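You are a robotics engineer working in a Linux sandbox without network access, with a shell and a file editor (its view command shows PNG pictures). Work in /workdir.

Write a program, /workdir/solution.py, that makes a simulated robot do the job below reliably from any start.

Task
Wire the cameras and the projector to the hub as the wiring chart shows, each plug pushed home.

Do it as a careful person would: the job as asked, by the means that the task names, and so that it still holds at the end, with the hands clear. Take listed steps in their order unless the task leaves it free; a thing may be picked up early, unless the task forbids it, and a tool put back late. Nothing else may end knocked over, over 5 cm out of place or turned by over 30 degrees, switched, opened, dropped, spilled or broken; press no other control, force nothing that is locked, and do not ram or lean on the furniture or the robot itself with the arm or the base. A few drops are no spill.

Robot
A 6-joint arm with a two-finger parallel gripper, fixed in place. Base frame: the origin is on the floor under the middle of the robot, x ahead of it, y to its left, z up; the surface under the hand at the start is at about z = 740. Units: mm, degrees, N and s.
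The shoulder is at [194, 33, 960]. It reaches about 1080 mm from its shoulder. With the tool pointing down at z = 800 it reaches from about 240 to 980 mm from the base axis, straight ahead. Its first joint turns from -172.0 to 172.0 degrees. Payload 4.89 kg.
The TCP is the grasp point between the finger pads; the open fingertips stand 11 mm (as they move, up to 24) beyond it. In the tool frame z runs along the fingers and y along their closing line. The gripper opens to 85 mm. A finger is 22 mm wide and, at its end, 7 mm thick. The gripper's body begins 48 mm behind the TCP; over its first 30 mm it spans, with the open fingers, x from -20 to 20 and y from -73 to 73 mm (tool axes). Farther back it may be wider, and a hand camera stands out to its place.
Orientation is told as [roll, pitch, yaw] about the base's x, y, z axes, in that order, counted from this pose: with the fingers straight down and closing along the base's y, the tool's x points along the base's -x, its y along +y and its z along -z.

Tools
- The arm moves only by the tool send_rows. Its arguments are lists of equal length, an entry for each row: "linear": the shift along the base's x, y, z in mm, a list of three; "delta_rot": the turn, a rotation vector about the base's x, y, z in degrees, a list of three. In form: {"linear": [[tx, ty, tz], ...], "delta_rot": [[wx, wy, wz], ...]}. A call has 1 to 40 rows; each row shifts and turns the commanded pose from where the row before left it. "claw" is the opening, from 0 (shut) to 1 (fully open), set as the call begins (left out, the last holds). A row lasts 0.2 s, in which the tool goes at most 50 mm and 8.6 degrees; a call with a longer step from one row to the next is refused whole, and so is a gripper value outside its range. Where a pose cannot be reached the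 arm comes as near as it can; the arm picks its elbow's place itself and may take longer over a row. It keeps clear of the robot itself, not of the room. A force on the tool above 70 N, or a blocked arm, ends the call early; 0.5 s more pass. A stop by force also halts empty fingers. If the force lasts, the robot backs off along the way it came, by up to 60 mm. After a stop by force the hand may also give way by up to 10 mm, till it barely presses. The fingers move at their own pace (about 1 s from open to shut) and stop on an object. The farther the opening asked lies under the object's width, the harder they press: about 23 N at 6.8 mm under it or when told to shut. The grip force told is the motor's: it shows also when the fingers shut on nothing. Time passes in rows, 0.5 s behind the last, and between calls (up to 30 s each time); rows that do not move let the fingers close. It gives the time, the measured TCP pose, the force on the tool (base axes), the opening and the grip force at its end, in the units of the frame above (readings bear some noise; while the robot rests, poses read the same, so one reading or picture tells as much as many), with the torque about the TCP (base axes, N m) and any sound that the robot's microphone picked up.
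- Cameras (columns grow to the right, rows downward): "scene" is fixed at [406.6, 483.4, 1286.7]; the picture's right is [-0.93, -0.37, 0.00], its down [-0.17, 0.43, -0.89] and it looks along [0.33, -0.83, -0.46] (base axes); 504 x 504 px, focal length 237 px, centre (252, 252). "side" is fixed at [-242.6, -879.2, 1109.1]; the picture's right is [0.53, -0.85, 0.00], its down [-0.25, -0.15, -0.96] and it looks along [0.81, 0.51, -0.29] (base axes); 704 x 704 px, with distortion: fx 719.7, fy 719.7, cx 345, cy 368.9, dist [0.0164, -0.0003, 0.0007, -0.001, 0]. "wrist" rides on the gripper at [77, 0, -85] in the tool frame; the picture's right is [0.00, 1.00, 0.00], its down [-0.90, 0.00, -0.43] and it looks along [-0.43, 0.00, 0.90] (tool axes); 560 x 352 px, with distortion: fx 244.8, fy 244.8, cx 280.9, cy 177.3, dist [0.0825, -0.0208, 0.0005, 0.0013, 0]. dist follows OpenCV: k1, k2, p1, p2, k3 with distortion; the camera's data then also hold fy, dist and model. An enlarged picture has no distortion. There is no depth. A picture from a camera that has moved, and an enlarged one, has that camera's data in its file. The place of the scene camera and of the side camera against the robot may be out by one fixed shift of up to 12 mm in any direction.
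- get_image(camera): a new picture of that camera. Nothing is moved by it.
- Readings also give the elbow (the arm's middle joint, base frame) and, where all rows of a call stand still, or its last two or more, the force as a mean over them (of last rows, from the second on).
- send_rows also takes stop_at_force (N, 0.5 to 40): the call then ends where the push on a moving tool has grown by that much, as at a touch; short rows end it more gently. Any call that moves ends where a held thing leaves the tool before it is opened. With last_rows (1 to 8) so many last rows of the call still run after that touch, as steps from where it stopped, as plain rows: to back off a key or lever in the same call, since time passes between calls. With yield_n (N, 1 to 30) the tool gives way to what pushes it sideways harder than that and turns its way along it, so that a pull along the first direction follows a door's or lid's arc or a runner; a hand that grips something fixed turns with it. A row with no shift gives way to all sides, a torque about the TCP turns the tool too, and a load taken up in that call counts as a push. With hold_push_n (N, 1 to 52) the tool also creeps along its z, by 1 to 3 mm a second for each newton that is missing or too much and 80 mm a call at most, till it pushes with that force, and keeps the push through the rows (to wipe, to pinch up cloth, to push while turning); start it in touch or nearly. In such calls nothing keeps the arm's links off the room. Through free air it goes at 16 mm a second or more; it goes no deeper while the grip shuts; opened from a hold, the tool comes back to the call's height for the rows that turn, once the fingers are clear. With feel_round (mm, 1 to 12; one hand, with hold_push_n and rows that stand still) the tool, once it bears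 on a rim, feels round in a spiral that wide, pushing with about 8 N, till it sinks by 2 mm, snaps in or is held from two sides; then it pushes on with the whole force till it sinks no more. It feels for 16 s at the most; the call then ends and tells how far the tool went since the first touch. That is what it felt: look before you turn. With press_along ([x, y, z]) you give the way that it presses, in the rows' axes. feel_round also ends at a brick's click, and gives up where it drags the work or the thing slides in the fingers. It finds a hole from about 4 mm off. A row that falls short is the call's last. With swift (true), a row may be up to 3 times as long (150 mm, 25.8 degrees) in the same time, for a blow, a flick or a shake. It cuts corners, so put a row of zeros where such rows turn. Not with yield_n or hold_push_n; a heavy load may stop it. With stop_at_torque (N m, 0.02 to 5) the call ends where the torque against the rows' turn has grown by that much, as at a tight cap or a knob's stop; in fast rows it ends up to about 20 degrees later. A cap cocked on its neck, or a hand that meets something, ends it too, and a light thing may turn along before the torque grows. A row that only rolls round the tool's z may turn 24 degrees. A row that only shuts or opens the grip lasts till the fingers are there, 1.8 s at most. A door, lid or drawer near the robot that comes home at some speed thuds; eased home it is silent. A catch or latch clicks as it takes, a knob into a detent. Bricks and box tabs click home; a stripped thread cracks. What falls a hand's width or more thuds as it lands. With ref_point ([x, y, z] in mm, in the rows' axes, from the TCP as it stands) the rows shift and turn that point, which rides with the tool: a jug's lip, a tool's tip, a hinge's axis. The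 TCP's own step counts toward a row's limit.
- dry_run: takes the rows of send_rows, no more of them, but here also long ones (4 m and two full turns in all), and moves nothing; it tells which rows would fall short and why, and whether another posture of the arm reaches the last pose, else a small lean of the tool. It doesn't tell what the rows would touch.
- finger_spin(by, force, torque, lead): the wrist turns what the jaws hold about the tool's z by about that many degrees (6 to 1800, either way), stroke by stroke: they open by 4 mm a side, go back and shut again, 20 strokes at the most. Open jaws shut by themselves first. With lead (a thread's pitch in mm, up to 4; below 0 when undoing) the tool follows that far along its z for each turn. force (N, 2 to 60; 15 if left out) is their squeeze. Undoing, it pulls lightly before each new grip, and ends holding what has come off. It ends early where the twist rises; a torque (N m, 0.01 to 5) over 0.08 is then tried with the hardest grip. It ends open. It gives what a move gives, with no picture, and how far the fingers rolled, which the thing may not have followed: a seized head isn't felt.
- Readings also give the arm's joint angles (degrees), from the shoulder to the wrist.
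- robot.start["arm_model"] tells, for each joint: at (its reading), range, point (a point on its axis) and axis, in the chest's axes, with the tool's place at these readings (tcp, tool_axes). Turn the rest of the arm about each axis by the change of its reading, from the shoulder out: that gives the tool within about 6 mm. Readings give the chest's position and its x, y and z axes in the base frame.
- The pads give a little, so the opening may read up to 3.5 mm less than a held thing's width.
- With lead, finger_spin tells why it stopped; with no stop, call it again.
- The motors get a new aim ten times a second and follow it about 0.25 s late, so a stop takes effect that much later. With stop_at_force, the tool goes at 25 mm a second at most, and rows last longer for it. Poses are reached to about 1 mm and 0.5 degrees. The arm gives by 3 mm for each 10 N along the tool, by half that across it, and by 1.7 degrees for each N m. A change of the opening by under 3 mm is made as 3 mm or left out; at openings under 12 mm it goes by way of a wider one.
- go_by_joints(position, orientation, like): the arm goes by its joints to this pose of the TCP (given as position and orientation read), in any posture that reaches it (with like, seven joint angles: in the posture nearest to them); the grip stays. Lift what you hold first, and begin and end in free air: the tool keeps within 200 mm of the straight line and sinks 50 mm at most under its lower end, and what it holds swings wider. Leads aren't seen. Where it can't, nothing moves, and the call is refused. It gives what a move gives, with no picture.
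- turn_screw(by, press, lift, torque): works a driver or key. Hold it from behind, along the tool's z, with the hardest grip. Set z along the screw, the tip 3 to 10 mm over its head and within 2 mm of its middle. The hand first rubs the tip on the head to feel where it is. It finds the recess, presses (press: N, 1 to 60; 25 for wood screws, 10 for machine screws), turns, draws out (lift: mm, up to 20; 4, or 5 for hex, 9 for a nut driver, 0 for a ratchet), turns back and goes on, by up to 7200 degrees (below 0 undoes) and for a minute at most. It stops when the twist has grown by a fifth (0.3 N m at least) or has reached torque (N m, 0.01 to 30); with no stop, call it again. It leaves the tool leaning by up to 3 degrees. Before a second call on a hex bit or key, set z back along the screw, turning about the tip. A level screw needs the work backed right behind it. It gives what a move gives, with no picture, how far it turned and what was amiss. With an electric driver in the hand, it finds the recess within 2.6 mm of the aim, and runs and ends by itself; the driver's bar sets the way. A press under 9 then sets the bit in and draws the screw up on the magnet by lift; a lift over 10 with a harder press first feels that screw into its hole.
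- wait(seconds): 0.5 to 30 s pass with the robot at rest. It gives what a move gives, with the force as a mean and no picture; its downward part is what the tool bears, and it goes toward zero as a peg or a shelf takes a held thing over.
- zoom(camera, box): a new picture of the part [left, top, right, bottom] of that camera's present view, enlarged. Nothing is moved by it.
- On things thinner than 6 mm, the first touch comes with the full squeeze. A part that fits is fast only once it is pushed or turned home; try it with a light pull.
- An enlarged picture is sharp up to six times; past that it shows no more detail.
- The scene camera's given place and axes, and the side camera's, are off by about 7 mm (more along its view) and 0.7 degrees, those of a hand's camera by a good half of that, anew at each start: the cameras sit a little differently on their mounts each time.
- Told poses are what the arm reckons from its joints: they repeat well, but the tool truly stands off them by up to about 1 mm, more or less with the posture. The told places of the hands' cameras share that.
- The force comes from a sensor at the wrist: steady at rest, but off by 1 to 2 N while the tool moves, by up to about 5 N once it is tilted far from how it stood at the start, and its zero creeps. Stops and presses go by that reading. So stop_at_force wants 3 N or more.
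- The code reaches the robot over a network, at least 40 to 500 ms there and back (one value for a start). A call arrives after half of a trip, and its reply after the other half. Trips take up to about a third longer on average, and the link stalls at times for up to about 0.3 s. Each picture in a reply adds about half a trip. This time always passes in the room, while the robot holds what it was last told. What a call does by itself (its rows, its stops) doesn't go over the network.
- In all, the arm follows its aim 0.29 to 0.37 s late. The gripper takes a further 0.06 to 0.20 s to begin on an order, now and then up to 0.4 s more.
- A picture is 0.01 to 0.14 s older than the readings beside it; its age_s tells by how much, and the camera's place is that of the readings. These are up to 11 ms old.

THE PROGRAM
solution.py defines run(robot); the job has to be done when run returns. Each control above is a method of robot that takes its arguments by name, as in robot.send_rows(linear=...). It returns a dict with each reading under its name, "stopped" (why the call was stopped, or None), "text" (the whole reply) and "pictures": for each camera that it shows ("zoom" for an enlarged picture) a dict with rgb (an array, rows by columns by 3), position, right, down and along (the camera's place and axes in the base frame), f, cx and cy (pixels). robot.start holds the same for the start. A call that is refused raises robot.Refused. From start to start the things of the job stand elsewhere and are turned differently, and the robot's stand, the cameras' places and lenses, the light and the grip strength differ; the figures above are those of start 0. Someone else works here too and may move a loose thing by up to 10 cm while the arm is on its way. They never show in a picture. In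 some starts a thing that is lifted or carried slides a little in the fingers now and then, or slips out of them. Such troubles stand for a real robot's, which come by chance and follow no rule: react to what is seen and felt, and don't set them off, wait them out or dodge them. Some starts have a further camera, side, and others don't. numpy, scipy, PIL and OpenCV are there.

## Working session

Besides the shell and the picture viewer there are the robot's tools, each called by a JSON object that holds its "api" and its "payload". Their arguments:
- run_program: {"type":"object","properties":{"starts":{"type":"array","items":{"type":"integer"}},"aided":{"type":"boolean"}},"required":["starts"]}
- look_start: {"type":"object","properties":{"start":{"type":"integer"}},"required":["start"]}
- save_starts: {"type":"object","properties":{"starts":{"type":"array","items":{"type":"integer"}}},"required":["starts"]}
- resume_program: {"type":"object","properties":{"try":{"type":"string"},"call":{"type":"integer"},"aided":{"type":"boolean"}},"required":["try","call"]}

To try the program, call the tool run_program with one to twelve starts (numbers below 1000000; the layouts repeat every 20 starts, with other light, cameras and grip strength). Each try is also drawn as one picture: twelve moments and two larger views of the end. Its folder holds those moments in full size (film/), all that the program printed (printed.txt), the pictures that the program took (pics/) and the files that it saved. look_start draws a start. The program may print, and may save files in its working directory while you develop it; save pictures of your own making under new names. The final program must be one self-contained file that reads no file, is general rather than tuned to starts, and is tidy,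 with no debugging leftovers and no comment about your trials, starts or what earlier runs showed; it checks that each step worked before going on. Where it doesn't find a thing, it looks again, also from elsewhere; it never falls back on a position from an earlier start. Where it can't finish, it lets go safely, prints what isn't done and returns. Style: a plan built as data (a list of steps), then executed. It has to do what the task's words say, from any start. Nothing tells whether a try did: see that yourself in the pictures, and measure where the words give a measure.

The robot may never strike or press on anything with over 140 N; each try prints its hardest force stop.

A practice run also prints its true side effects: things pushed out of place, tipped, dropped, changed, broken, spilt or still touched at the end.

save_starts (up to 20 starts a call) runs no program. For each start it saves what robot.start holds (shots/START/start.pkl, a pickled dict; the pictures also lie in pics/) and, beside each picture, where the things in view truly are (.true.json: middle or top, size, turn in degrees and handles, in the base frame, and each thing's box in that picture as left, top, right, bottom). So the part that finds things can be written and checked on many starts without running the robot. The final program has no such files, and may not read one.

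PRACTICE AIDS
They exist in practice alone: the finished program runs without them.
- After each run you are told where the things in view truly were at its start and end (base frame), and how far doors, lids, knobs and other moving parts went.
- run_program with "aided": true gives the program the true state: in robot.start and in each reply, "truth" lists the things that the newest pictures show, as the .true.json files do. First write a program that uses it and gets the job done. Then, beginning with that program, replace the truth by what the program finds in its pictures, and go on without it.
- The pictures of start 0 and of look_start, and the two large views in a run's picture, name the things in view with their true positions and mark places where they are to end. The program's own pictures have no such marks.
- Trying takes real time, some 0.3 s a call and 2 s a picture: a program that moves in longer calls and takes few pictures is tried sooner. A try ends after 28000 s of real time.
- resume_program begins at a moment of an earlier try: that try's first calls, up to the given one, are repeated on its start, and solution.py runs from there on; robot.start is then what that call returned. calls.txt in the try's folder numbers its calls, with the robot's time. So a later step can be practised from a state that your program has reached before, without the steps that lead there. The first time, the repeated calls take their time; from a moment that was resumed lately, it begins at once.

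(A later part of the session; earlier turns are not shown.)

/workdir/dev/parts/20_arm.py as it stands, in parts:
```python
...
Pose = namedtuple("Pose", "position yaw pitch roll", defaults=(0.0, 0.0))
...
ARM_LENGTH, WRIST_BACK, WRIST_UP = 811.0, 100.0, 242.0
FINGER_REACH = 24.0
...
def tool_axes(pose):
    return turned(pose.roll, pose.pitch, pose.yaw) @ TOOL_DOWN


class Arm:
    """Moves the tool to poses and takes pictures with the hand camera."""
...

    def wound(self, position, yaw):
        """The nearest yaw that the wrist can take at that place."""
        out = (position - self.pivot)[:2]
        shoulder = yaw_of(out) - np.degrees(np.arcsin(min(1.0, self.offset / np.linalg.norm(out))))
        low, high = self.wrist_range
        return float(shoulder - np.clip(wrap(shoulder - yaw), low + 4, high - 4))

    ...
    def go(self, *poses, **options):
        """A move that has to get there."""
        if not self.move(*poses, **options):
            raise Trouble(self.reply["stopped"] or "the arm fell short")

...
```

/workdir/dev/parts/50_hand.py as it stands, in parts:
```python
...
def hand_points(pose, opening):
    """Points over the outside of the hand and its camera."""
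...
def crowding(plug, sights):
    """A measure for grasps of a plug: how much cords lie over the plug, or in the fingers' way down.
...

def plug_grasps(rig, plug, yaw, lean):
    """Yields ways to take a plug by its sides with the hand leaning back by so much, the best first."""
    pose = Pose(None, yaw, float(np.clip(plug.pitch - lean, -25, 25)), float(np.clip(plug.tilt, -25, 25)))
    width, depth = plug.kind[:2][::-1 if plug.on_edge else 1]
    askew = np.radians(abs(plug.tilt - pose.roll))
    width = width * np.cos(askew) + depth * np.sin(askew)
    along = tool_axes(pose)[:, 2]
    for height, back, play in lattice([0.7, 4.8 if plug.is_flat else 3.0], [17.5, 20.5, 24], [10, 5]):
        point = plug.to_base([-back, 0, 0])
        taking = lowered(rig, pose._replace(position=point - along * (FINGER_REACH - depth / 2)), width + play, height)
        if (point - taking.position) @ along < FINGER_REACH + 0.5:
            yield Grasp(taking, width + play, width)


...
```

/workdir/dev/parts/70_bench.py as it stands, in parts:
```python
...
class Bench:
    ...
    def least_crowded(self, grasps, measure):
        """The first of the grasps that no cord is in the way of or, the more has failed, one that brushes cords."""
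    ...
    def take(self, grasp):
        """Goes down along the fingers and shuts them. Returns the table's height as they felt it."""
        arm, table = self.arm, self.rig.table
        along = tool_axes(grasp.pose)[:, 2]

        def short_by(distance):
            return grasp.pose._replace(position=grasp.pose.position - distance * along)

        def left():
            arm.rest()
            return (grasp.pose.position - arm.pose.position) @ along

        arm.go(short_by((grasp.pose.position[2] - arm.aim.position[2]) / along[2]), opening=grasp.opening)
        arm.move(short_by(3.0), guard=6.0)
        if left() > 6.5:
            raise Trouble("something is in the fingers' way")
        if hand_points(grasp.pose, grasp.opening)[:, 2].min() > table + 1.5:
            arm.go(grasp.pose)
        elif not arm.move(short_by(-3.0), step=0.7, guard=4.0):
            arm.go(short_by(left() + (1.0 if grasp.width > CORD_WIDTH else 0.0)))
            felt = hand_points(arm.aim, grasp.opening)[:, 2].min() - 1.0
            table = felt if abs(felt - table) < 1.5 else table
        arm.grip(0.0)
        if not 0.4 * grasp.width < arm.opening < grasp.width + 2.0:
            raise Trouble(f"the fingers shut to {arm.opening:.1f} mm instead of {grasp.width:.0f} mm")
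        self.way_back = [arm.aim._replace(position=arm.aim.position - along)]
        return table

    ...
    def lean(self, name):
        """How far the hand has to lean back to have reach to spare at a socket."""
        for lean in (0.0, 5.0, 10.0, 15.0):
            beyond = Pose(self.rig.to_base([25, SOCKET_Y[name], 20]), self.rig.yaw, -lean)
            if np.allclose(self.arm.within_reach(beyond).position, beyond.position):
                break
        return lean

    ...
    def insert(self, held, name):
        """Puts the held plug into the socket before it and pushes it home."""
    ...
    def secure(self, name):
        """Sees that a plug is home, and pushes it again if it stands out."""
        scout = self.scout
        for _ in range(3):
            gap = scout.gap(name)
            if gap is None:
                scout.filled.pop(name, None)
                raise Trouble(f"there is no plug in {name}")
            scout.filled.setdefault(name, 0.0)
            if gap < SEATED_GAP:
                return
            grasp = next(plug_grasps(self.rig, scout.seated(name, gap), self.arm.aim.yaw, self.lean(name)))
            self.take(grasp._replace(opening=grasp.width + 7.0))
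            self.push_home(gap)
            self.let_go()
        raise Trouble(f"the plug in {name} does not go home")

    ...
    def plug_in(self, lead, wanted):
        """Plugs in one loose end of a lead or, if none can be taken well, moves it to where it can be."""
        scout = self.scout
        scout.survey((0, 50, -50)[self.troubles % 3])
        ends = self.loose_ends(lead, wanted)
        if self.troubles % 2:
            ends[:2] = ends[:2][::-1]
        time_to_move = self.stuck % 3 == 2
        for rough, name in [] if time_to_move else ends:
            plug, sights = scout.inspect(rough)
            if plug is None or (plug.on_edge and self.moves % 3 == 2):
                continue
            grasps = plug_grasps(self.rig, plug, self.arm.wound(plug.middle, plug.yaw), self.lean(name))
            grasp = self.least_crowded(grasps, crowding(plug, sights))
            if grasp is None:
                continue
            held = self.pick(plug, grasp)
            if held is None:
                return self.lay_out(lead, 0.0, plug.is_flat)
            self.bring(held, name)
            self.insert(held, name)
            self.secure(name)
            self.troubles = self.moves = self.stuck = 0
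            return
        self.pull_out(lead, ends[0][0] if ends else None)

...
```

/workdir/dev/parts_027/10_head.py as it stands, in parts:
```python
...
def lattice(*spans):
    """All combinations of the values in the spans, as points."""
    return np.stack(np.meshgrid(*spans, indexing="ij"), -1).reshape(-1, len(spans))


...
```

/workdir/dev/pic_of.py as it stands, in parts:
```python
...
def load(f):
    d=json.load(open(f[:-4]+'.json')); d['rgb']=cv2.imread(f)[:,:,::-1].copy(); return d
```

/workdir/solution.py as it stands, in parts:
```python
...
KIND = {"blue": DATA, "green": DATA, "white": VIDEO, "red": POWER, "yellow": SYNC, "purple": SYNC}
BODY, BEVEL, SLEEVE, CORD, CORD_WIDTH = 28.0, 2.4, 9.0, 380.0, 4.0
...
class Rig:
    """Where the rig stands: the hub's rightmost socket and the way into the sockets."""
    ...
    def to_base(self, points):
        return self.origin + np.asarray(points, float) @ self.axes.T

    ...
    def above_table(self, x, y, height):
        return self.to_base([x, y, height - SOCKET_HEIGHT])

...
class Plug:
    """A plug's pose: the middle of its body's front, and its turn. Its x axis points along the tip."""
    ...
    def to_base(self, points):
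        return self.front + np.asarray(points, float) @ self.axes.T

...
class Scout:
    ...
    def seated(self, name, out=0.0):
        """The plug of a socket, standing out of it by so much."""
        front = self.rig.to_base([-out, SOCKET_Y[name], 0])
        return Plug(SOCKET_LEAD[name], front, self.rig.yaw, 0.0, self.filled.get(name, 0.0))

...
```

```bash
cd /workdir && cat dev/parts/30_rig.py dev/parts/40_leads.py
```

```text
# ---------------------------------------------------------------- seeing the rig

def housing_pattern(yaw, cell):
    """Masks of the housings' tops and of what should be light round them, about the rig's middle."""
    span = np.arange(-380, 381, cell)
    local = np.stack([*np.meshgrid(span, span), np.zeros((len(span),) * 2)], -1) @ turned(0, 0, yaw)
    x, y = local[..., 0], local[..., 1] + RIG_MIDDLE
    right, left = HOUSINGS[0][0], HOUSINGS[-1][1]
    tops = np.zeros(x.shape, bool)
    for low, high, depth in HOUSINGS:
        tops |= (y > low) & (y < high) & (x > 0) & (x < depth)
    gaps = ~tops & (x > 0) & (x < 56) & (y > right - 40) & (y < left + 40)
    around = ~tops & ~gaps & (x > -90) & (x < 100) & (y > right - 40) & (y < left + 40)
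    return [mask.astype(np.float32) / mask.sum() for mask in (tops, gaps, around)]


def spot_rig(views, cell=6):
    """The best match of the row of dark housings in these (view, usable pixels), and its score."""
    span = np.arange(-1200, 1201, cell)
    x, y = np.meshgrid(span, span)
    plane = np.stack([x, y, np.full(x.shape, TABLE_Z + HOUSING_HEIGHT)], -1)
    dark, seen = np.zeros(x.shape, np.float32), np.zeros(x.shape, np.float32)
    for view, usable in views:
        value = cv2.medianBlur(view.rgb.max(2), 3).astype(np.float32)
        level = value / np.percentile(value, 75)
        darkness = np.clip((0.72 - level) / 0.15, 0, 1) * np.clip((level - 0.08) / 0.06, 0, 1)
        dark += view.sample(darkness.astype(np.float32) * usable, plane)
        seen += view.sample(usable, plane)
    evidence = ((2 * dark - seen) / np.maximum(seen, 1)).astype(np.float32)
    within_reach = (np.hypot(x, y) > 400) & (np.hypot(x, y) < 1050)
    best = (-np.inf, None)
    for yaw in np.arange(-180, 180, 2.0):
        tops, gaps, around = housing_pattern(yaw, cell)
        score = cv2.filter2D(evidence, -1, tops - 0.35 * gaps - 0.65 * around, borderType=cv2.BORDER_CONSTANT) / 2
        facing = x * heading(yaw)[0] + y * heading(yaw)[1] > 0.8 * np.hypot(x, y)
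        score[~(within_reach & facing)] = -1
        index = np.unravel_index(score.argmax(), score.shape)
        if score[index] > best[0]:
            middle = np.array([x[index], y[index], TABLE_Z + SOCKET_HEIGHT])
            best = (float(score[index]), Rig(middle - RIG_MIDDLE * heading(yaw + 90), float(yaw)))
    return best[1], best[0]


def draw_outline(canvas, kind, middle, cell):
    """Draws the light line that runs round a socket."""
    y, z = np.meshgrid(*((np.arange(n) - m) * cell for n, m in zip(canvas.shape[::-1], middle)))
    half_y, half_z = kind.tip_width / 2 + 1.05, kind.tip_height / 2 + 1.05
    if half_y == half_z:
        distance = np.hypot(y, z) - half_y
    else:
        distance = np.maximum(np.abs(y) - half_y, np.abs(z) - half_z)
    canvas += np.exp(-0.5 * (distance / max(0.45, cell)) ** 2)


def face_lines(view, rig, y_span, z_span, cell):
    """The thin light lines on a patch of the rig's face, seen squarely."""
    y, z = np.meshgrid(np.arange(y_span[0], y_span[1] + cell / 2, cell),
                       np.arange(z_span[0], z_span[1] + cell / 2, cell))
    grey = view.sample(view.rgb.min(2), rig.to_base(np.stack([0 * y, y, z], -1)))
    size = 2 * int(1.3 / cell) + 1
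    return cv2.morphologyEx(grey, cv2.MORPH_TOPHAT, np.ones((size, size), np.uint8)).astype(np.float32)


def lock_on_hub(view, rig, cell=0.6):
    """Matches the hub's row of sockets near a rough place of the rig. Returns the rig and the score."""
    names = [name for name in SOCKET_Y if name.startswith("HUB")]
    middle = np.mean([SOCKET_Y[name] for name in names])
    pattern = np.zeros((2 * int(8 / cell) + 1, 2 * int(110 / cell) + 1), np.float32)
    pattern_middle = (np.array(pattern.shape[::-1]) - 1) / 2
    for name in names:
        draw_outline(pattern, SOCKET_KIND[name], pattern_middle + [(SOCKET_Y[name] - middle) / cell, 0], cell)
    best = (-np.inf, None)
    for turn in np.arange(-7, 7.1, 1.0):
        for depth in np.arange(-36, 81, 4.0):
            yaw = rig.yaw + turn
            trial = Rig(rig.to_base([depth, middle, 0]) - middle * heading(yaw + 90), yaw)
            lines = face_lines(view, trial, (middle - 170, middle + 170), (-22, 22), cell)
            _, score, _, corner = cv2.minMaxLoc(cv2.matchTemplate(lines, pattern, cv2.TM_CCOEFF_NORMED))
            if score > best[0]:
                y, z = (corner + pattern_middle) * cell - [170, 22]
                best = (score, Rig(trial.to_base([0, y, z]), yaw))
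    return best[1], best[0]


def find_socket(view, rig, name, reach, cell=0.2):
    """The middle of a socket's outline on the rig's face, sought within `reach` mm, or None."""
    kind = SOCKET_KIND[name]
    half = np.round((np.array([kind.tip_width, kind.tip_height]) / 2 + 2.6) / cell).astype(int)
    pattern = np.zeros(2 * half[::-1] + 1, np.float32)
    draw_outline(pattern, kind, half, cell)
    wide, high = half * cell + reach
    lines = face_lines(view, rig, (SOCKET_Y[name] - wide, SOCKET_Y[name] + wide), (-high, high), cell)
    match = cv2.matchTemplate(lines, pattern, cv2.TM_CCOEFF_NORMED)
    _, score, _, (column, row) = cv2.minMaxLoc(match)
    if score < 0.7 or not (0 < column < match.shape[1] - 1 and 0 < row < match.shape[0] - 1):
        return None
    peak = np.array([column, row], float)
    for axis, (a, b, c) in enumerate((match[row, column - 1:column + 2], match[row - 1:row + 2, column])):
        peak[axis] += 0.5 * (a - c) / min(a - 2 * b + c, -1e-6)
    y, z = peak * cell - reach
    return rig.to_base([0, SOCKET_Y[name] + y, z])


def fit_rig(pictures, rig, mount, reach):
    """Fits the rig's place and the camera's mount to the sockets in the pictures.

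    Returns both, and the names of the sockets that were seen where the fit has them.
    """
    seen = []
    for picture in pictures:
        view = View(picture, mount)
        for name in SOCKET_Y:
            place = find_socket(view, rig, name, reach)
            if place is not None:
                seen.append((picture, name, view.project(place)))
    if len(seen) < 3:
        raise Trouble("the sockets are not in sight")

    def misses(values):
        trial = Rig(values[:3], values[3])
        views = {id(picture): View(picture, values[4:]) for picture in pictures}
        found = []
        for picture, name, pixel in seen:
            view, place = views[id(picture)], trial.socket(name)
            found.append((view.project(place) - pixel) * np.linalg.norm(place - view.origin) / view.focal)
        return np.array(found)

    def cost(values):
        doubts = np.r_[values[4:7] / 6.0, values[7:] / 0.5, (values[2] - TABLE_Z - SOCKET_HEIGHT) / 10.0]
        return np.r_[misses(values).ravel() / 0.2, doubts]

    values = least_squares(cost, np.r_[rig.origin, rig.yaw, mount], loss="soft_l1", f_scale=2.0).x
    fitting = np.linalg.norm(misses(values), axis=1) < 1.2
    return Rig(values[:3], float(values[3])), values[4:], [name for (_, name, _), ok in zip(seen, fitting) if ok]


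# ---------------------------------------------------------------- seeing the leads

UNSEEN, TABLE, OTHER = 0, 1, 2
LABEL = {lead: index + 3 for index, lead in enumerate(KIND)}
# Hues of the leads once the table's colour is divided out.
HUES = {"red": (-25, 17), "yellow": (20, 65), "green": (95, 165), "blue": (205, 250), "purple": (260, 320)}
# Directions round the four rounded corners of a plug's body.
RIM = np.array([heading(corner + turn)[:2] for corner in (0, 90, 180, 270) for turn in (0, 30, 60, 90)])


def table_colour(view):
    """The colour of the table in a picture that shows mostly table."""
    pixels = view.rgb[::4, ::4].reshape(-1, 3).astype(np.float32) + 1
    blueness = pixels[:, 2] / pixels[:, 0]
    likely = (blueness > 1.03) & (blueness < 1.7) & (pixels[:, 1] > 0.6 * np.percentile(pixels[:, 1], 90))
    return np.median(pixels[likely] if likely.mean() > 0.05 else pixels, axis=0)


def label_pixels(view, table):
    """Tells for each pixel whether it shows the table, whose colour is given, one of the leads or something else."""
    colour = cv2.GaussianBlur(view.rgb.astype(np.float32), (0, 0), 0.8) / table.astype(np.float32)
    hue, saturation, value = cv2.split(cv2.cvtColor(colour, cv2.COLOR_RGB2HSV))
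    chroma = saturation * value
    labels = np.full(hue.shape, OTHER, np.uint8)
    labels[(value > 0.42) & ((saturation < 0.1) | ((chroma < 0.2) & (np.abs(hue - 205) < 40)))] = TABLE
    for lead, (low, high) in HUES.items():
        least = 0.38 if lead in ("red", "yellow") else 0.22
        labels[((hue - low) % 360 < high - low) & (saturation > least) & (chroma > 0.2)] = LABEL[lead]
    warm = np.isin(labels, [LABEL["red"], LABEL["yellow"]]).astype(np.uint8)
    beside_warm = cv2.dilate(warm, square(5)) > 0
    pale = (hue > 5) & (hue < 60) & (saturation > 0.09) & (saturation <= 0.38) & (value > 0.6)
    labels[pale & ~beside_warm] = LABEL["white"]
    return labels


@dataclass
class Plug:
    """A plug's pose: the middle of its body's front, and its turn. Its x axis points along the tip."""
    lead: str
    front: np.ndarray
    yaw: float
    pitch: float = 0.0
    roll: float = 0.0

    @property
    def kind(self):
        return KIND[self.lead]

    @property
    def axes(self):
        return turned(self.roll, self.pitch, self.yaw)

    @property
    def middle(self):
        return self.to_base([-BODY / 2, 0, 0])

    @property
    def is_flat(self):
        """Whether it has a flat tip. The others are round, and may lie and go in at any roll."""
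        return self.kind.width > self.kind.height

    @property
    def on_edge(self):
        return self.is_flat and abs(wrap(2 * self.roll) / 2) > 52

    @property
    def tilt(self):
        """How far a flat plug is rolled from lying flat or on its edge, as when its cord is twisted."""
        return wrap(2 * self.roll - 180 * self.on_edge) / 2 if self.is_flat else 0.0

    @property
    def spin(self):
        """The roll that it may keep in its socket."""
        return 0.0 if self.is_flat else self.roll

    def to_base(self, points):
        return self.front + np.asarray(points, float) @ self.axes.T

    def nudged(self, change):
        """Shifted (forward, left, up) and turned (yaw, pitch, roll) about its middle."""
        moved = replace(self, yaw=self.yaw + change[3], pitch=self.pitch + change[4], roll=self.roll + change[5])
        middle = self.middle + turned(0, 0, self.yaw) @ change[:3]
        return replace(moved, front=middle + moved.axes[:, 0] * BODY / 2)

    def carried(self, before, after):
        """Where it is when the tool that holds it goes from one pose to another."""
        turn = tool_axes(after) @ tool_axes(before).T
        roll, pitch, yaw = Rotation.from_matrix(turn @ self.axes).as_euler("xyz", degrees=True)
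        return Plug(self.lead, after.position + turn @ (self.front - before.position), yaw, pitch, roll)


def pose_for(held, goal, yaw):
    """The tool's pose, with a yaw near the one given, that brings a plug held as at NEUTRAL to a goal."""
    turn = goal.axes @ held.axes.T
    roll, pitch, tool_yaw = Rotation.from_matrix(turn).as_euler("xyz", degrees=True)
    return Pose(goal.front - turn @ held.front, yaw + wrap(tool_yaw - yaw), pitch, roll)


def plug_section(kind, x, inset):
    """Points round a plug's body at a place along it, in the plug's axes."""
    corner = np.repeat([[1, 1], [-1, 1], [-1, -1], [1, -1]], 4, axis=0)
    half = np.array([kind.width, kind.height]) / 2 - inset
    return np.c_[np.full(16, x), corner * (half - 2.2) + 2.2 * RIM]


def plug_solids(kind):
    """Corner points of a plug's body and of the sleeve behind it, in the plug's axes."""
    body = [plug_section(kind, x, inset) for x, inset in ((0, 0.7), (-0.7, 0), (BEVEL - BODY, 0), (-BODY, 1.8))]
    sleeve = [np.c_[np.full(16, x), radius * RIM] for x, radius in ((-BODY, 4.0), (-BODY - SLEEVE, 2.8))]
    return np.vstack(body), np.vstack(sleeve)


def hull_of(view, points):
    return cv2.convexHull(view.project(points).astype(np.float32))


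def shares(length):
    """Shares of an edge of that length, a little under 1 mm apart."""
    count = int(np.ceil(length / 0.9))
    return (np.arange(count) + 0.5) / max(count, 1)


def plug_outline(view, plug):
    """Points of the plug (in its axes) that lie on its outline in the view, and their outward normals."""
    solids = plug_solids(plug.kind)
    hulls = [hull_of(view, plug.to_base(solid)) for solid in solids]
    points, normals = [], []
    for solid, other in zip(solids, hulls[::-1]):
        pixels = view.project(plug.to_base(solid))
        order = cv2.convexHull(pixels.astype(np.float32), returnPoints=False).ravel()
        for a, b in zip(order, np.roll(order, -1)):
            along = pixels[b] - pixels[a]
            normal = np.array([along[1], -along[0]]) / max(np.linalg.norm(along), 1e-6)
            normal *= np.sign(normal @ (pixels[a] - pixels.mean(0)))
            for share in shares(np.linalg.norm(solid[b] - solid[a])):
                point, pixel = solid[a] + share * (solid[b] - solid[a]), pixels[a] + share * along
                covered = cv2.pointPolygonTest(other, tuple(pixel + 2 * normal), False) >= 0
                if point[0] > 0.3 - BODY - SLEEVE and not covered:
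                    points.append(point)
                    normals.append(normal)
    return np.array(points), np.array(normals)


def plug_ends(view, plug):
    """The part of a plug's outline that the fingers leave in sight."""
    points, normals = plug_outline(view, plug)
    ends = (points[:, 0] > -0.8) | (points[:, 0] < BEVEL + 0.1 - BODY)
    return points[ends], normals[ends]


def plug_crease(view, plug):
    """Points on the crease between a plug's top and the bevel at its rear, and normals toward its front."""
    ring = plug_section(plug.kind, BEVEL - BODY, 0)
    points, normals = [], []
    for start, side in zip(ring, np.roll(ring, -1, axis=0) - ring):
        if (plug.axes @ np.cross(unit(side), [1, 0, 0]))[2] > 0.5:
            here, along, ahead = view.project(plug.to_base([start, start + side, start + [1, 0, 0]]))
            along, ahead = unit(along - here), ahead - here
            for share in shares(np.linalg.norm(side)):
                points.append(start + share * side)
                normals.append(unit(ahead - along * (ahead @ along)))
    return np.array(points), np.array(normals)


# What a plug is fitted to: a view, an image of it, and a function that gives edges across which the image falls.
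Cue = namedtuple("Cue", "view image edges")


def label_cue(view, labels, lead):
    """The outline against where the lead's colour shows."""
    return Cue(view, labels == LABEL[lead], plug_outline)


def colour_cue(view, lead, edges):
    """Edges against how vividly the lead's colour shows, so that it stands out from its own dim reflection."""
    vivid = view.rgb[..., 0] if lead == "white" else np.ptp(view.rgb, axis=2)
    return Cue(view, np.log(vivid + 25.0) / np.log(4), edges)


def shade_cue(view):
    """The crease against brightness: in the hand the bevel is lit and the top shaded. This shows the pitch."""
    return Cue(view, np.log(view.rgb.mean(2) + 10.0) / np.log(1.5), plug_crease)


def fit_plug(cues, guess, doubt):
    """Fits a plug's edges to the cues. `doubt` tells how far the guess may be out, in the terms of Plug.nudged.

    Returns the plug and the share of its edges that was found.
    """
    images = [cv2.GaussianBlur(cue.image.astype(np.float32), (0, 0), 1.2) for cue in cues]
    values, share = np.zeros(7), 0.0
    for reach in (5.0, 3.0, 1.8, 1.2, 1.2):
        plug, matches, total = guess.nudged(values), [], 0
        for (view, _, edges_of), image in zip(cues, images):
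            points, normals = edges_of(view, plug)
            scale = view.focal[0] / ((plug.middle - view.origin) @ view.axes[2])
            steps = np.arange(-reach, reach + 0.01, 0.05)
            pixels = view.project(plug.to_base(points))
            lines = (pixels[:, None] + scale * steps[:, None] * normals[:, None]).astype(np.float32)
            level = cv2.remap(image, lines[..., 0], lines[..., 1], cv2.INTER_LINEAR, borderMode=cv2.BORDER_REPLICATE)
            falls, steps = level[:, :-10] - level[:, 10:], steps[5:-5]
            best = (falls * (1 - 0.5 * np.abs(steps) / reach)).argmax(1)
            found = falls[np.arange(len(best)), best] > 0.12
            edges = pixels + scale * steps[best][:, None] * normals
            matches.append((view, points[found], normals[found], edges[found], scale))
            total += len(points)

        def misses(trial):
            moved = guess.nudged(trial)
            return np.concatenate([((view.project(moved.to_base(points)) - edges) * normals).sum(1) / scale + trial[6]
                                   for view, points, normals, edges, scale in matches])

        def cost(trial):
            miss = misses(trial) / (0.25 * reach)
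            return np.r_[0.5 * np.sign(miss) * np.sqrt(np.log1p(miss ** 2)), trial / np.r_[doubt, 0.2]]

        values = least_squares(cost, values, diff_step=None, max_nfev=12, x_scale=np.r_[doubt, 0.2]).x
        share = float((np.abs(misses(values)) < 0.5).sum() / max(total, 1))
    return guess.nudged(values), share


def square(size):
    return np.ones((size, size), np.uint8)


class TableMap:
    """Labels of the table top seen from above, at 1 mm a cell, in the rig's axes."""

    CORNER, SHAPE, HEIGHT = np.array([-400.0, -330.0]), (400, 1020), 5.0

    def __init__(self, rig, sights):
        self.rig = rig
        self.places = self.place_of(np.stack(np.indices(self.SHAPE), -1))
        self.labels = np.full(self.SHAPE, UNSEEN, np.uint8)
        nearest = np.full(self.SHAPE, np.inf)
        for view, labels in sights:
            seen = view.sample(labels, self.places, cv2.INTER_NEAREST)
            distance = np.where(seen != UNSEEN, np.linalg.norm(self.places - view.origin, axis=-1), np.inf)
            self.labels = np.where(distance < nearest, seen, self.labels)
            nearest = np.minimum(distance, nearest)

    def place_of(self, cells):
        flat = self.CORNER + cells
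        return self.rig.to_base(np.concatenate([flat, np.full_like(flat[..., :1], self.HEIGHT - SOCKET_HEIGHT)], -1))

    def values_at(self, image, points):
        """The values of an image of this map under the points; beyond the map, those at its rim."""
        cells = np.round(self.rig.from_base(points)[..., :2] - self.CORNER).astype(int)
        cells = np.clip(cells, 0, np.array(self.SHAPE) - 1)
        return image[cells[..., 0], cells[..., 1]]

    def backdrop(self):
        """The labels of what only looks like a lead: the pale floor, and a strip of tape across the table."""
        bare = self.labels == TABLE
        front, right = (int(np.argmax(count > 0.5 * count.max())) + 3 for count in (bare.sum(1), bare.sum(0)))
        backdrop = np.full(self.SHAPE, LABEL["white"], np.uint8)
        backdrop[front:, right:] = UNSEEN
        broad = cv2.morphologyEx(self.mask("yellow"), cv2.MORPH_OPEN, square(7))
        backdrop[front:, ndimage.maximum_filter1d(broad.sum(0), 9) > 150] = LABEL["yellow"]
        return backdrop

    def mask(self, lead):
        return cv2.morphologyEx((self.labels == LABEL[lead]).astype(np.uint8), cv2.MORPH_CLOSE, square(3))

    def room(self, lead):
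        """For each cell, how far it is to the nearest thing other than this lead, or to the work area's rim."""
        own = cv2.dilate(self.mask(lead), square(7)) > 0
        things = cv2.morphologyEx((self.labels != TABLE).astype(np.uint8), cv2.MORPH_OPEN, square(3)) > 0
        x, y = np.moveaxis(self.rig.from_base(self.places)[..., :2], -1, 0)
        free = (own | ~things) & (x < -50) & (y < HOUSINGS[-1][1] + 95)
        return ndimage.distance_transform_edt(np.pad(free, 1))[1:-1, 1:-1]

    def cord(self, lead):
        """Points along the middle of a lead's cord, a few mm apart, and the way it runs at each."""
        mask = self.mask(lead)
        depth = cv2.GaussianBlur(cv2.distanceTransform(mask, cv2.DIST_L2, 5), (0, 0), 1.0)
        ridge = (depth > 0.8) & (depth > ndimage.maximum_filter(depth, 3) - 0.25)
        cells = np.argwhere(ridge & (ndimage.maximum_filter(depth, 7) < 3.4))
        cells = cells[np.unique(cells // 4, axis=0, return_index=True)[1]]
        down, across = np.gradient(cv2.GaussianBlur(mask.astype(np.float32), (0, 0), 1.5))
        double = cv2.GaussianBlur(np.dstack([across ** 2 - down ** 2, -2 * down * across]), (0, 0), 4.0)[tuple(cells.T)]
        return self.place_of(cells), self.rig.yaw + np.degrees(np.arctan2(double[:, 1], double[:, 0])) / 2

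    def plugs(self, lead):
        """What looks like a loose plug of a lead, the best match first."""
        mask = self.mask(lead)
        blobs, _ = ndimage.label(cv2.distanceTransform(mask, cv2.DIST_L2, 5) > 3.8)
        padded = np.pad(mask.astype(np.float32), 45)
        found = []
        for rows, columns in ndimage.find_objects(blobs):
            window = padded[rows.start:rows.stop + 90, columns.start:columns.stop + 90]
            for roll, yaw, pattern in plug_patterns(KIND[lead]):
                match = cv2.matchTemplate(window, pattern, cv2.TM_CCORR)
                for cell in np.argwhere((match > 0.6) & (match == ndimage.maximum_filter(match, 15))):
                    found.append((float(match[tuple(cell)]), cell + [rows.start - 5, columns.start - 5], roll, yaw))
        plugs = []
        for _, cell, roll, yaw in sorted(found, key=lambda entry: -entry[0]):
            middle = self.place_of(cell)
            apart = [np.abs((middle - plug.to_base([-18, 0, 0])) @ plug.axes)[:2] for plug in plugs]
            if all(along > 28 or aside > 9 for along, aside in apart):
                plugs.append(lying_plug(self.rig, lead, middle, self.rig.yaw + yaw, roll))
        return plugs


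def follow(points, yaws, start, way):
    """Follows a cord from a start, straight on at crossings. Yields (length gone, point, way on)."""
    length = 0.0
    while len(points) and length < CORD:
        steps = (points - start)[:, :2]
        distance = np.linalg.norm(steps, axis=1)
        turn = np.abs(wrap(np.degrees(np.arctan2(steps[:, 1], steps[:, 0])) - way))
        slant = wrap(2 * (yaws - way)) / 2
        cost = np.where((distance > 6) & (distance < 40) & (turn < 55), distance + 0.4 * (turn + np.abs(slant)), np.inf)
        best = cost.argmin()
        if cost[best] > 60:
            return
        length, start, way = length + distance[best], points[best], way + slant[best]
        yield length, start, way


def lying_plug(rig, lead, middle, yaw, roll=0.0):
    height = KIND[lead].width if roll else KIND[lead].height
    return Plug(lead, np.r_[middle[:2], rig.table + height / 2] + heading(yaw) * BODY / 2, yaw, 0.0, roll)


@lru_cache(maxsize=None)
def plug_patterns(kind):
    """Weights that add up to 1 over the mask of a plug lying flat or on its edge, for each way it may point."""
    x, y = np.meshgrid(np.arange(-40, 41), np.arange(-40, 41), indexing="ij")
    patterns = []
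    for roll, width in {0.0: kind.width, 90.0: kind.height}.items():
        if roll and kind.width == kind.height:
            continue
        for yaw in np.arange(0, 360, 6.0):
            along = x * heading(yaw)[0] + y * heading(yaw)[1]
            aside = np.abs(y * heading(yaw)[0] - x * heading(yaw)[1])
            body = (np.abs(along) < BODY / 2) & (aside < width / 2)
            tail = (along <= -BODY / 2) & (along > -BODY / 2 - 20) & (aside < 2.2)
            flanks = (np.abs(along) < BODY / 2) & (aside > width / 2 + 1.5) & (aside < width / 2 + 5)
            neck = (along < -BODY / 2 - 2) & (along > -BODY / 2 - 12) & (aside > 5) & (aside < width / 2 + 3)
            ahead = (along > BODY / 2 + 2) & (along < BODY / 2 + 18) & (aside < width / 2)
            if kind == VIDEO:
                ahead &= (along > BODY / 2 + kind.tip + 2) | (aside > kind.tip_width / 2 + 1.5)
            parts = ((body, 0.75), (tail, 0.25), (flanks, -0.4), (neck, -0.3), (ahead, -0.3))
            patterns.append((roll, yaw, sum(w * m / m.sum() for m, w in parts).astype(np.float32)))
    return patterns
```

```bash
cd /workdir && cat dev/t_reach.py | head -60; python3 - <<'E'
import pickle,glob
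s=pickle.load(open(sorted(glob.glob('shots/*/start.pkl'))[0],'rb'))
m=s['arm_model']
for k,v in m.items(): print(k,v)
E
cat dev/x_debug.py; cat dev/sum.sh; ls runs | tail -15
```

```text
import sys,glob,pickle,re,numpy as np
sys.path.insert(0,'/workdir')
import solution as S
class R: pass
rigs={}
for f in sorted(glob.glob('/workdir/runs/*/rig.pkl')):
    n=int(re.search(r'start(\d+)',f).group(1)); rigs.setdefault(n%20,{})[n]=pickle.load(open(f,'rb'))
for L in sorted(rigs):
    r=R(); r.start=pickle.load(open(f'/workdir/shots/{L}/start.pkl','rb'))
    arm=S.Arm(r)
    for n,d in rigs[L].items():
        rig=S.Rig(d['origin'],d['yaw']); out=[]
        for name in S.SOCKET_Y:
            for x in np.arange(-60,200,1.0):
                p=S.Pose(rig.to_base([x,S.SOCKET_Y[name],20]),rig.yaw)
                if np.linalg.norm(arm.within_reach(p).position-p.position)>0: break
            out.append(int(x))
        print(L,n,np.round(arm.pivot),np.round(d['origin']),out)
at [-76.03, 9.66, 0.0, 93.36, 103.03, 90.01, -76.02]
range [[-170.0, 170.0], [-95.0, 112.0], [0.0, 0.0], [2.0, 164.0], [-66.0, 273.0], [-170.0, 170.0], [-175.0, 175.0]]
point [[60.0, 0.0, 0.0], [193.9, 33.3, 0.0], [193.9, 33.3, 0.0], [84.0, -67.5, 419.0], [176.2, -438.2, 330.6], [299.5, -407.5, 330.6], [323.6, -504.5, 230.6]]
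axis [[0.0, 0.0, 1.0], [0.9704, 0.2414, 0.0], [0.0, 0.0, 0.0], [0.9704, 0.2414, 0.0], [-0.9704, -0.2414, 0.0], [-0.2414, 0.9704, 0.0], [-0.0002, -0.0001, -1.0]]
slides [False, False, False, False, False, False, False]
tcp [323.6, -504.6, 88.6]
tool_axes [[-1.0, 0.0001, 0.0002], [0.0001, 1.0, -0.0001], [-0.0002, -0.0001, -1.0]]


# ======== debugging (not part of the final file)
import pickle, time as _time
_st={'n':0,'bench':None}
def _r(a,n=1): return np.round(np.asarray(a,float),n).tolist()
def _pl(p,rig=True):
    if p is None: return 'None'
    R=_st['bench'].rig
    if rig: return '%s(%s y%.0f p%.1f r%.1f)'%(p.lead,_r(R.from_base(p.middle)+[0,0,45]),wrap(p.yaw-R.yaw),p.pitch,p.roll)
    return '%s(%s y%.1f p%.1f r%.1f)'%(p.lead,_r(p.front,2),p.yaw,p.pitch,p.roll)
_log=open('log.txt','w')
def D(*a):
    b=_st['bench']; print('[%d %.0fs]'%(_st['n'],b.arm.reply['time_s'] if b else 0),*a,file=_log,flush=True)
class _Spy:
    def __init__(s,r): s._r=r; s.start=r.start; s.Refused=r.Refused
    def __getattr__(s,k):
        f=getattr(s._r,k)
        def g(**kw):
            r=f(**kw); _st['n']+=1; b=_st['bench']
            if b is not None and b.rig is not None and k in('send_rows','wait') and (_st.get('v') or r['stopped']):
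                R=b.rig; print('     .',_st['n'],k[:4],_r(R.from_base(r['position'])+[0,0,45],2),_r(np.array(r['orientation'])-[0,0,R.yaw]),'F',_r(np.array(r['contact_force'])@R.axes),'w',r['grip_width'],(r['stopped'] or '')[:110],file=_log,flush=True)
            t=r.get('text','')
            for line in t.split('\n'):
                if any(w in line.lower() for w in('sound','click','thud','heard')): D('TEXT',line)
            return r
        return g
def _wrap(cls,name,show,verbose=False):
    if not hasattr(cls,name): return
    f=getattr(cls,name)
    def g(self,*a,**k):
        old=_st.get('v'); _st['v']=verbose or old
        try: r=f(self,*a,**k)
        except Trouble as e:
            D(name,'TROUBLE',e); raise
        finally: _st['v']=old
        t=show(self,a,r)
        if t is not None: D(name,t)
        return r
    setattr(cls,name,g)
_PAL=np.array([[0,0,0],[120,140,160],[50,50,50]]+[{'blue':[0,0,255],'green':[0,200,0],'white':[255,255,255],'red':[255,0,0],'yellow':[255,220,0],'purple':[190,0,255]}[k] for k in KIND],np.uint8)
def _survey(b,a,r):
    cv2.imwrite('map_%04d.png'%_st['n'],_PAL[b.table.labels][:,:,::-1]); return ''
def _xy(p): return _r(_st['bench'].rig.from_base(p)+[0,0,45],0)
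def _g(r):
    R=_st['bench'].rig
    return 'None' if r is None else '%s y%.0f p%.0f r%.0f open %.0f'%(_r(R.from_base(r.pose.position)+[0,0,45]),r.pose.yaw-R.yaw,r.pose.pitch,r.pose.roll,r.opening)
_wrap(Scout,'survey',_survey)
_wrap(Bench,'find_rig',lambda b,a,r:(pickle.dump(dict(origin=b.rig.origin,yaw=b.rig.yaw,mount=b.arm.mount),open('rig.pkl','wb')),'%s %.2f %s'%(_r(b.rig.origin),b.rig.yaw,_r(b.arm.mount,2)))[1])
_wrap(Bench,'loose_ends',lambda b,a,r:' '.join(_pl(p)+'>'+n for p,n in r))
_wrap(Scout,'inspect',lambda b,a,r:_pl(r[0]))
_wrap(Bench,'least_crowded',lambda b,a,r:None if (r is None and getattr(a[1],'func',0) is cord_crowding) else _g(r)+(' crowd %.3f'%a[1](r) if r else ''))
_wrap(Bench,'take',lambda b,a,r:'%s felt %.2f w %.1f'%(_g(a[0]),r-b.rig.table,b.arm.opening))
_wrap(Bench,'pick',lambda b,a,r:_pl(r,False))
_wrap(Scout,'in_hand',lambda b,a,r:_pl(r[0],False))
_wrap(Bench,'lifted_way',lambda b,a,r:'%s room %.0f'%(_xy(a[0]),b.scout.table.values_at(b.scout.table.room(_st['lead']),a[0])))
_pi=Bench.plug_in
def _pi2(b,lead,w):
    _st['lead']=lead; return _pi(b,lead,w)
Bench.plug_in=_pi2
_wrap(Bench,'lay_out',lambda b,a,r:'RELOCATED %s at %s'%(a,_xy(b.arm.aim.position)))
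_wrap(Bench,'pull_out',lambda b,a,r:None)
_wrap(Bench,'bring',lambda b,a,r:'F %s'%_r(b.arm.force@b.rig.axes))
_wrap(Bench,'insert',lambda b,a,r:a[1],True)
_wrap(Bench,'put_back',lambda b,a,r:'')
_rc=raised_to_cord
def raised_to_cord(t,l,g,c):
    r=_rc(t,l,g,c); D("cord width",round(under_fingers(t,l,g)[0],2),"lift",round(r.pose.position[2]-g.pose.position[2])); return r
_wrap(Scout,'gap',lambda b,a,r:'%s %s'%(a[0],None if r is None else round(r,2)))
_fp,_fs=fit_plug,find_socket
def fit_plug(S,g,*a,**k):
    r=_fp(S,g,*a,**k); print('     fit',_pl(r[0]),'%.2f'%r[1],file=_log)
    if len({id(c.view) for c in S})==1:
        v=S[0].view; im=v.rgb.copy(); pts=np.vstack([c.edges(v,r[0])[0] for c in S])
        for u in v.project(r[0].to_base(pts)): cv2.circle(im,tuple(np.round(u*8).astype(int)),8,(255,0,255),-1,cv2.LINE_AA,3)
        cv2.imwrite('fit_%04d.png'%_st['n'],im[:,:,::-1])
    return r
def find_socket(v,rig,name,*a):
    r=_fs(v,rig,name,*a)
    if _st['bench'].rig is not None: D('socket',name,None if r is None else _r(rig.from_base(r)[1:]-[SOCKET_Y[name],0],2))
    return r
_init=Bench.__init__
def _i(self,robot):
    _init(self,_Spy(robot)); _st['bench']=self
Bench.__init__=_i
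_wd=Bench.withdraw
def _wd2(b):
    b.scout.survey(); _wd(b)
Bench.withdraw=_wd2
#!/bin/bash
# sum.sh run...  : short account of each run
cd /workdir
for r in "$@"; do echo "== $r snaps $(grep -c 'heard: snap' runs/$r/log.txt) gaps $(grep '\] gap' runs/$r/log.txt | tail -12 | awk '{printf "%s ", $NF}')"
grep -v '^     ' runs/$r/log.txt | grep -E 'TROUBLE|RELOC|None|TEXT|crowd 0.0[0-9]*[1-9]' | grep -v 'heard: snap' | grep -vE 'pull_out TROUBLE (the|some)' | cut -c1-125
grep -E '^     \. ' runs/$r/log.txt | grep stopped | grep -v -E ' 2[34]\.[0-9]+\] ' | grep -v -E 'F \[-(1[3-9]|[2-5][0-9])' | cut -c5-110 | head -${K:-6}
done
024_start97
024_start99
026_start103
027_start140
027_start142
027_start143
027_start147
027_start149
027_start156
027_start159
027_start162
027_start163
027_start167
027_start169
027_start179
```

```bash
cd /workdir && python3 - <<'E'
import re
def sub(f,a,b):
    s=open(f).read(); assert s.count(a)==1,(f,a,s.count(a)); open(f,'w').write(s.replace(a,b))
sub('dev/parts/20_arm.py','''    def wound(self, position, yaw):
        """The nearest yaw that the wrist can take at that place."""
        out = (position - self.pivot)[:2]
''','''    def wound(self, position, yaw, roll=0.0):
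        """The nearest yaw that the wrist can take at that place, and on the way down to it."""
        out = (position - (WRIST_UP + 45) * tool_axes(Pose(position, yaw, 0.0, roll))[:, 2] - self.pivot)[:2]
''')
sub('dev/parts/50_hand.py','''def plug_grasps(rig, plug, yaw, lean):
    """Yields ways to take a plug by its sides with the hand leaning back by so much, the best first."""
    pose = Pose(None, yaw, float(np.clip(plug.pitch - lean, -25, 25)), float(np.clip(plug.tilt, -25, 25)))
''','''def plug_grasps(arm, rig, plug, lean):
    """Yields ways to take a plug by its sides with the hand leaning back by so much, the best first."""
    pitch, roll = float(np.clip(plug.pitch - lean, -25, 25)), float(np.clip(plug.tilt, -20, 20))
    pose = Pose(None, arm.wound(plug.middle, plug.yaw, roll), pitch, roll)
''')
sub('dev/parts/50_hand.py','''        if (point - taking.position) @ along < FINGER_REACH + 0.5:
''','''        beyond_middle = FINGER_REACH - (point - taking.position) @ along
        if beyond_middle > 4 * np.sin(askew) - 0.5:
''')
sub('dev/parts/70_bench.py','''            arm.go(short_by(left() + (1.0 if grasp.width > CORD_WIDTH else 0.0)))
            felt = hand_points(arm.aim, grasp.opening)[:, 2].min() - 1.0
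            table = felt if abs(felt - table) < 1.5 else table
''','''            touch = left()
            felt = hand_points(short_by(touch), grasp.opening)[:, 2].min()
            table = felt if abs(felt - table) < 1.5 else table
            # A rolled hand lifts its lower finger off the table as it shuts.
            arm.go(short_by(touch + (1.0 if grasp.width > CORD_WIDTH and abs(grasp.pose.roll) < 10 else 0.0)))
''')
sub('dev/parts/70_bench.py','''next(plug_grasps(self.rig, scout.seated(name, gap), self.arm.aim.yaw, self.lean(name)))''','''next(plug_grasps(self.arm, self.rig, scout.seated(name, gap), self.lean(name)))''')
sub('dev/parts/70_bench.py','''            grasps = plug_grasps(self.rig, plug, self.arm.wound(plug.middle, plug.yaw), self.lean(name))
            grasp = self.least_crowded(grasps, crowding(plug, sights))
''','''            grasp = self.least_crowded(plug_grasps(self.arm, self.rig, plug, self.lean(name)), crowding(plug, sights))
''')
E
dev/build.sh; python3 - <<'E'
import sys,pickle,numpy as np
sys.path.insert(0,'/workdir')
import solution as S
class R: pass
r=R(); r.start=pickle.load(open('shots/0/start.pkl','rb'))
arm=S.Arm(r); rig=S.Rig(np.array([500,-500,785.]),-45.)
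for lead in ('green','white'):
  k=S.KIND[lead]
  for roll in (0,10,20,30,40,45,52,55,65,80,90):
    a=np.radians(roll); h=(k.width*np.sin(a)+k.height*np.cos(a))/2
    p=S.Plug(lead,rig.above_table(-150,100,h),-45.,0,roll)
    out=[]
    for g in S.plug_grasps(arm,rig,p,0):
        al=S.tool_axes(g.pose)[:,2]
        out.append((round(g.opening-g.width),round(S.FINGER_REACH-(p.to_base([-17.5,0,0])-g.pose.position)@al,1)))
    print(lead,roll,out[:2],len(out))
E
```

```text
green 0 [(10, np.float64(4.8)), (5, np.float64(4.8))] 12
green 10 [(10, np.float64(2.7)), (5, np.float64(3.1))] 6
green 20 [(10, np.float64(0.4)), (5, np.float64(1.3))] 6
green 30 [(10, np.float64(1.1)), (5, np.float64(2.0))] 6
green 40 [(10, np.float64(1.6)), (5, np.float64(2.5))] 6
green 45 [(10, np.float64(1.8)), (5, np.float64(2.7))] 6
green 52 [(10, np.float64(1.9)), (5, np.float64(2.8))] 6
green 55 [(10, np.float64(2.9)), (5, np.float64(3.8))] 6
green 65 [(10, np.float64(3.3)), (5, np.float64(4.2))] 6
green 80 [(10, np.float64(5.7)), (5, np.float64(6.1))] 12
green 90 [(10, np.float64(7.8)), (5, np.float64(7.8))] 12
white 0 [(10, np.float64(5.3)), (5, np.float64(5.3))] 12
white 10 [(10, np.float64(3.2)), (5, np.float64(3.6))] 6
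white 20 [(10, np.float64(0.9)), (5, np.float64(1.8))] 6
white 30 [(10, np.float64(1.8)), (5, np.float64(2.7))] 6
white 40 [(10, np.float64(2.5)), (5, np.float64(3.4))] 6
white 45 [(10, np.float64(2.7)), (5, np.float64(3.6))] 6
white 52 [(10, np.float64(3.0)), (5, np.float64(3.9))] 6
white 55 [(10, np.float64(4.2)), (5, np.float64(5.1))] 9
white 65 [(10, np.float64(4.7)), (5, np.float64(5.6))] 12
white 80 [(10, np.float64(7.2)), (5, np.float64(7.6))] 12
white 90 [(10, np.float64(9.3)), (5, np.float64(9.3))] 12
```

```bash
cd /workdir && python3 - <<'E'
def sub(f,a,b):
    s=open(f).read(); assert s.count(a)==1,(f,a,s.count(a)); open(f,'w').write(s.replace(a,b))
sub('dev/parts/50_hand.py','''        beyond_middle = FINGER_REACH - (point - taking.position) @ along
        if beyond_middle > 4 * np.sin(askew) - 0.5:
''','''        if (point - taking.position) @ along < FINGER_REACH + 0.5:
''')
sub('dev/parts/50_hand.py','''    for height, back, play in lattice([0.7, 4.8 if plug.is_flat else 3.0], [17.5, 20.5, 24], [10, 5]):
''','''    plays = [10, 5] if abs(roll) < 10 else [5]  # a rolled hand gets lower with less play
    for height, back, play in lattice([0.7, 4.8 if plug.is_flat else 3.0], [17.5, 20.5, 24], plays):
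''')
E
sed -n '/^def plug_grasps/,/^def cord_grasp/p' dev/parts/50_hand.py; dev/build.sh dev/x_debug.py; rm -rf dev/parts_028; cp -r dev/parts dev/parts_028
```

```text
def plug_grasps(arm, rig, plug, lean):
    """Yields ways to take a plug by its sides with the hand leaning back by so much, the best first."""
    pitch, roll = float(np.clip(plug.pitch - lean, -25, 25)), float(np.clip(plug.tilt, -20, 20))
    pose = Pose(None, arm.wound(plug.middle, plug.yaw, roll), pitch, roll)
    width, depth = plug.kind[:2][::-1 if plug.on_edge else 1]
    askew = np.radians(abs(plug.tilt - pose.roll))
    width = width * np.cos(askew) + depth * np.sin(askew)
    along = tool_axes(pose)[:, 2]
    plays = [10, 5] if abs(roll) < 10 else [5]  # a rolled hand gets lower with less play
    for height, back, play in lattice([0.7, 4.8 if plug.is_flat else 3.0], [17.5, 20.5, 24], plays):
        point = plug.to_base([-back, 0, 0])
        taking = lowered(rig, pose._replace(position=point - along * (FINGER_REACH - depth / 2)), width + play, height)
        if (point - taking.position) @ along < FINGER_REACH + 0.5:
            yield Grasp(taking, width + play, width)


def cord_grasp(rig, point, yaw):
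```

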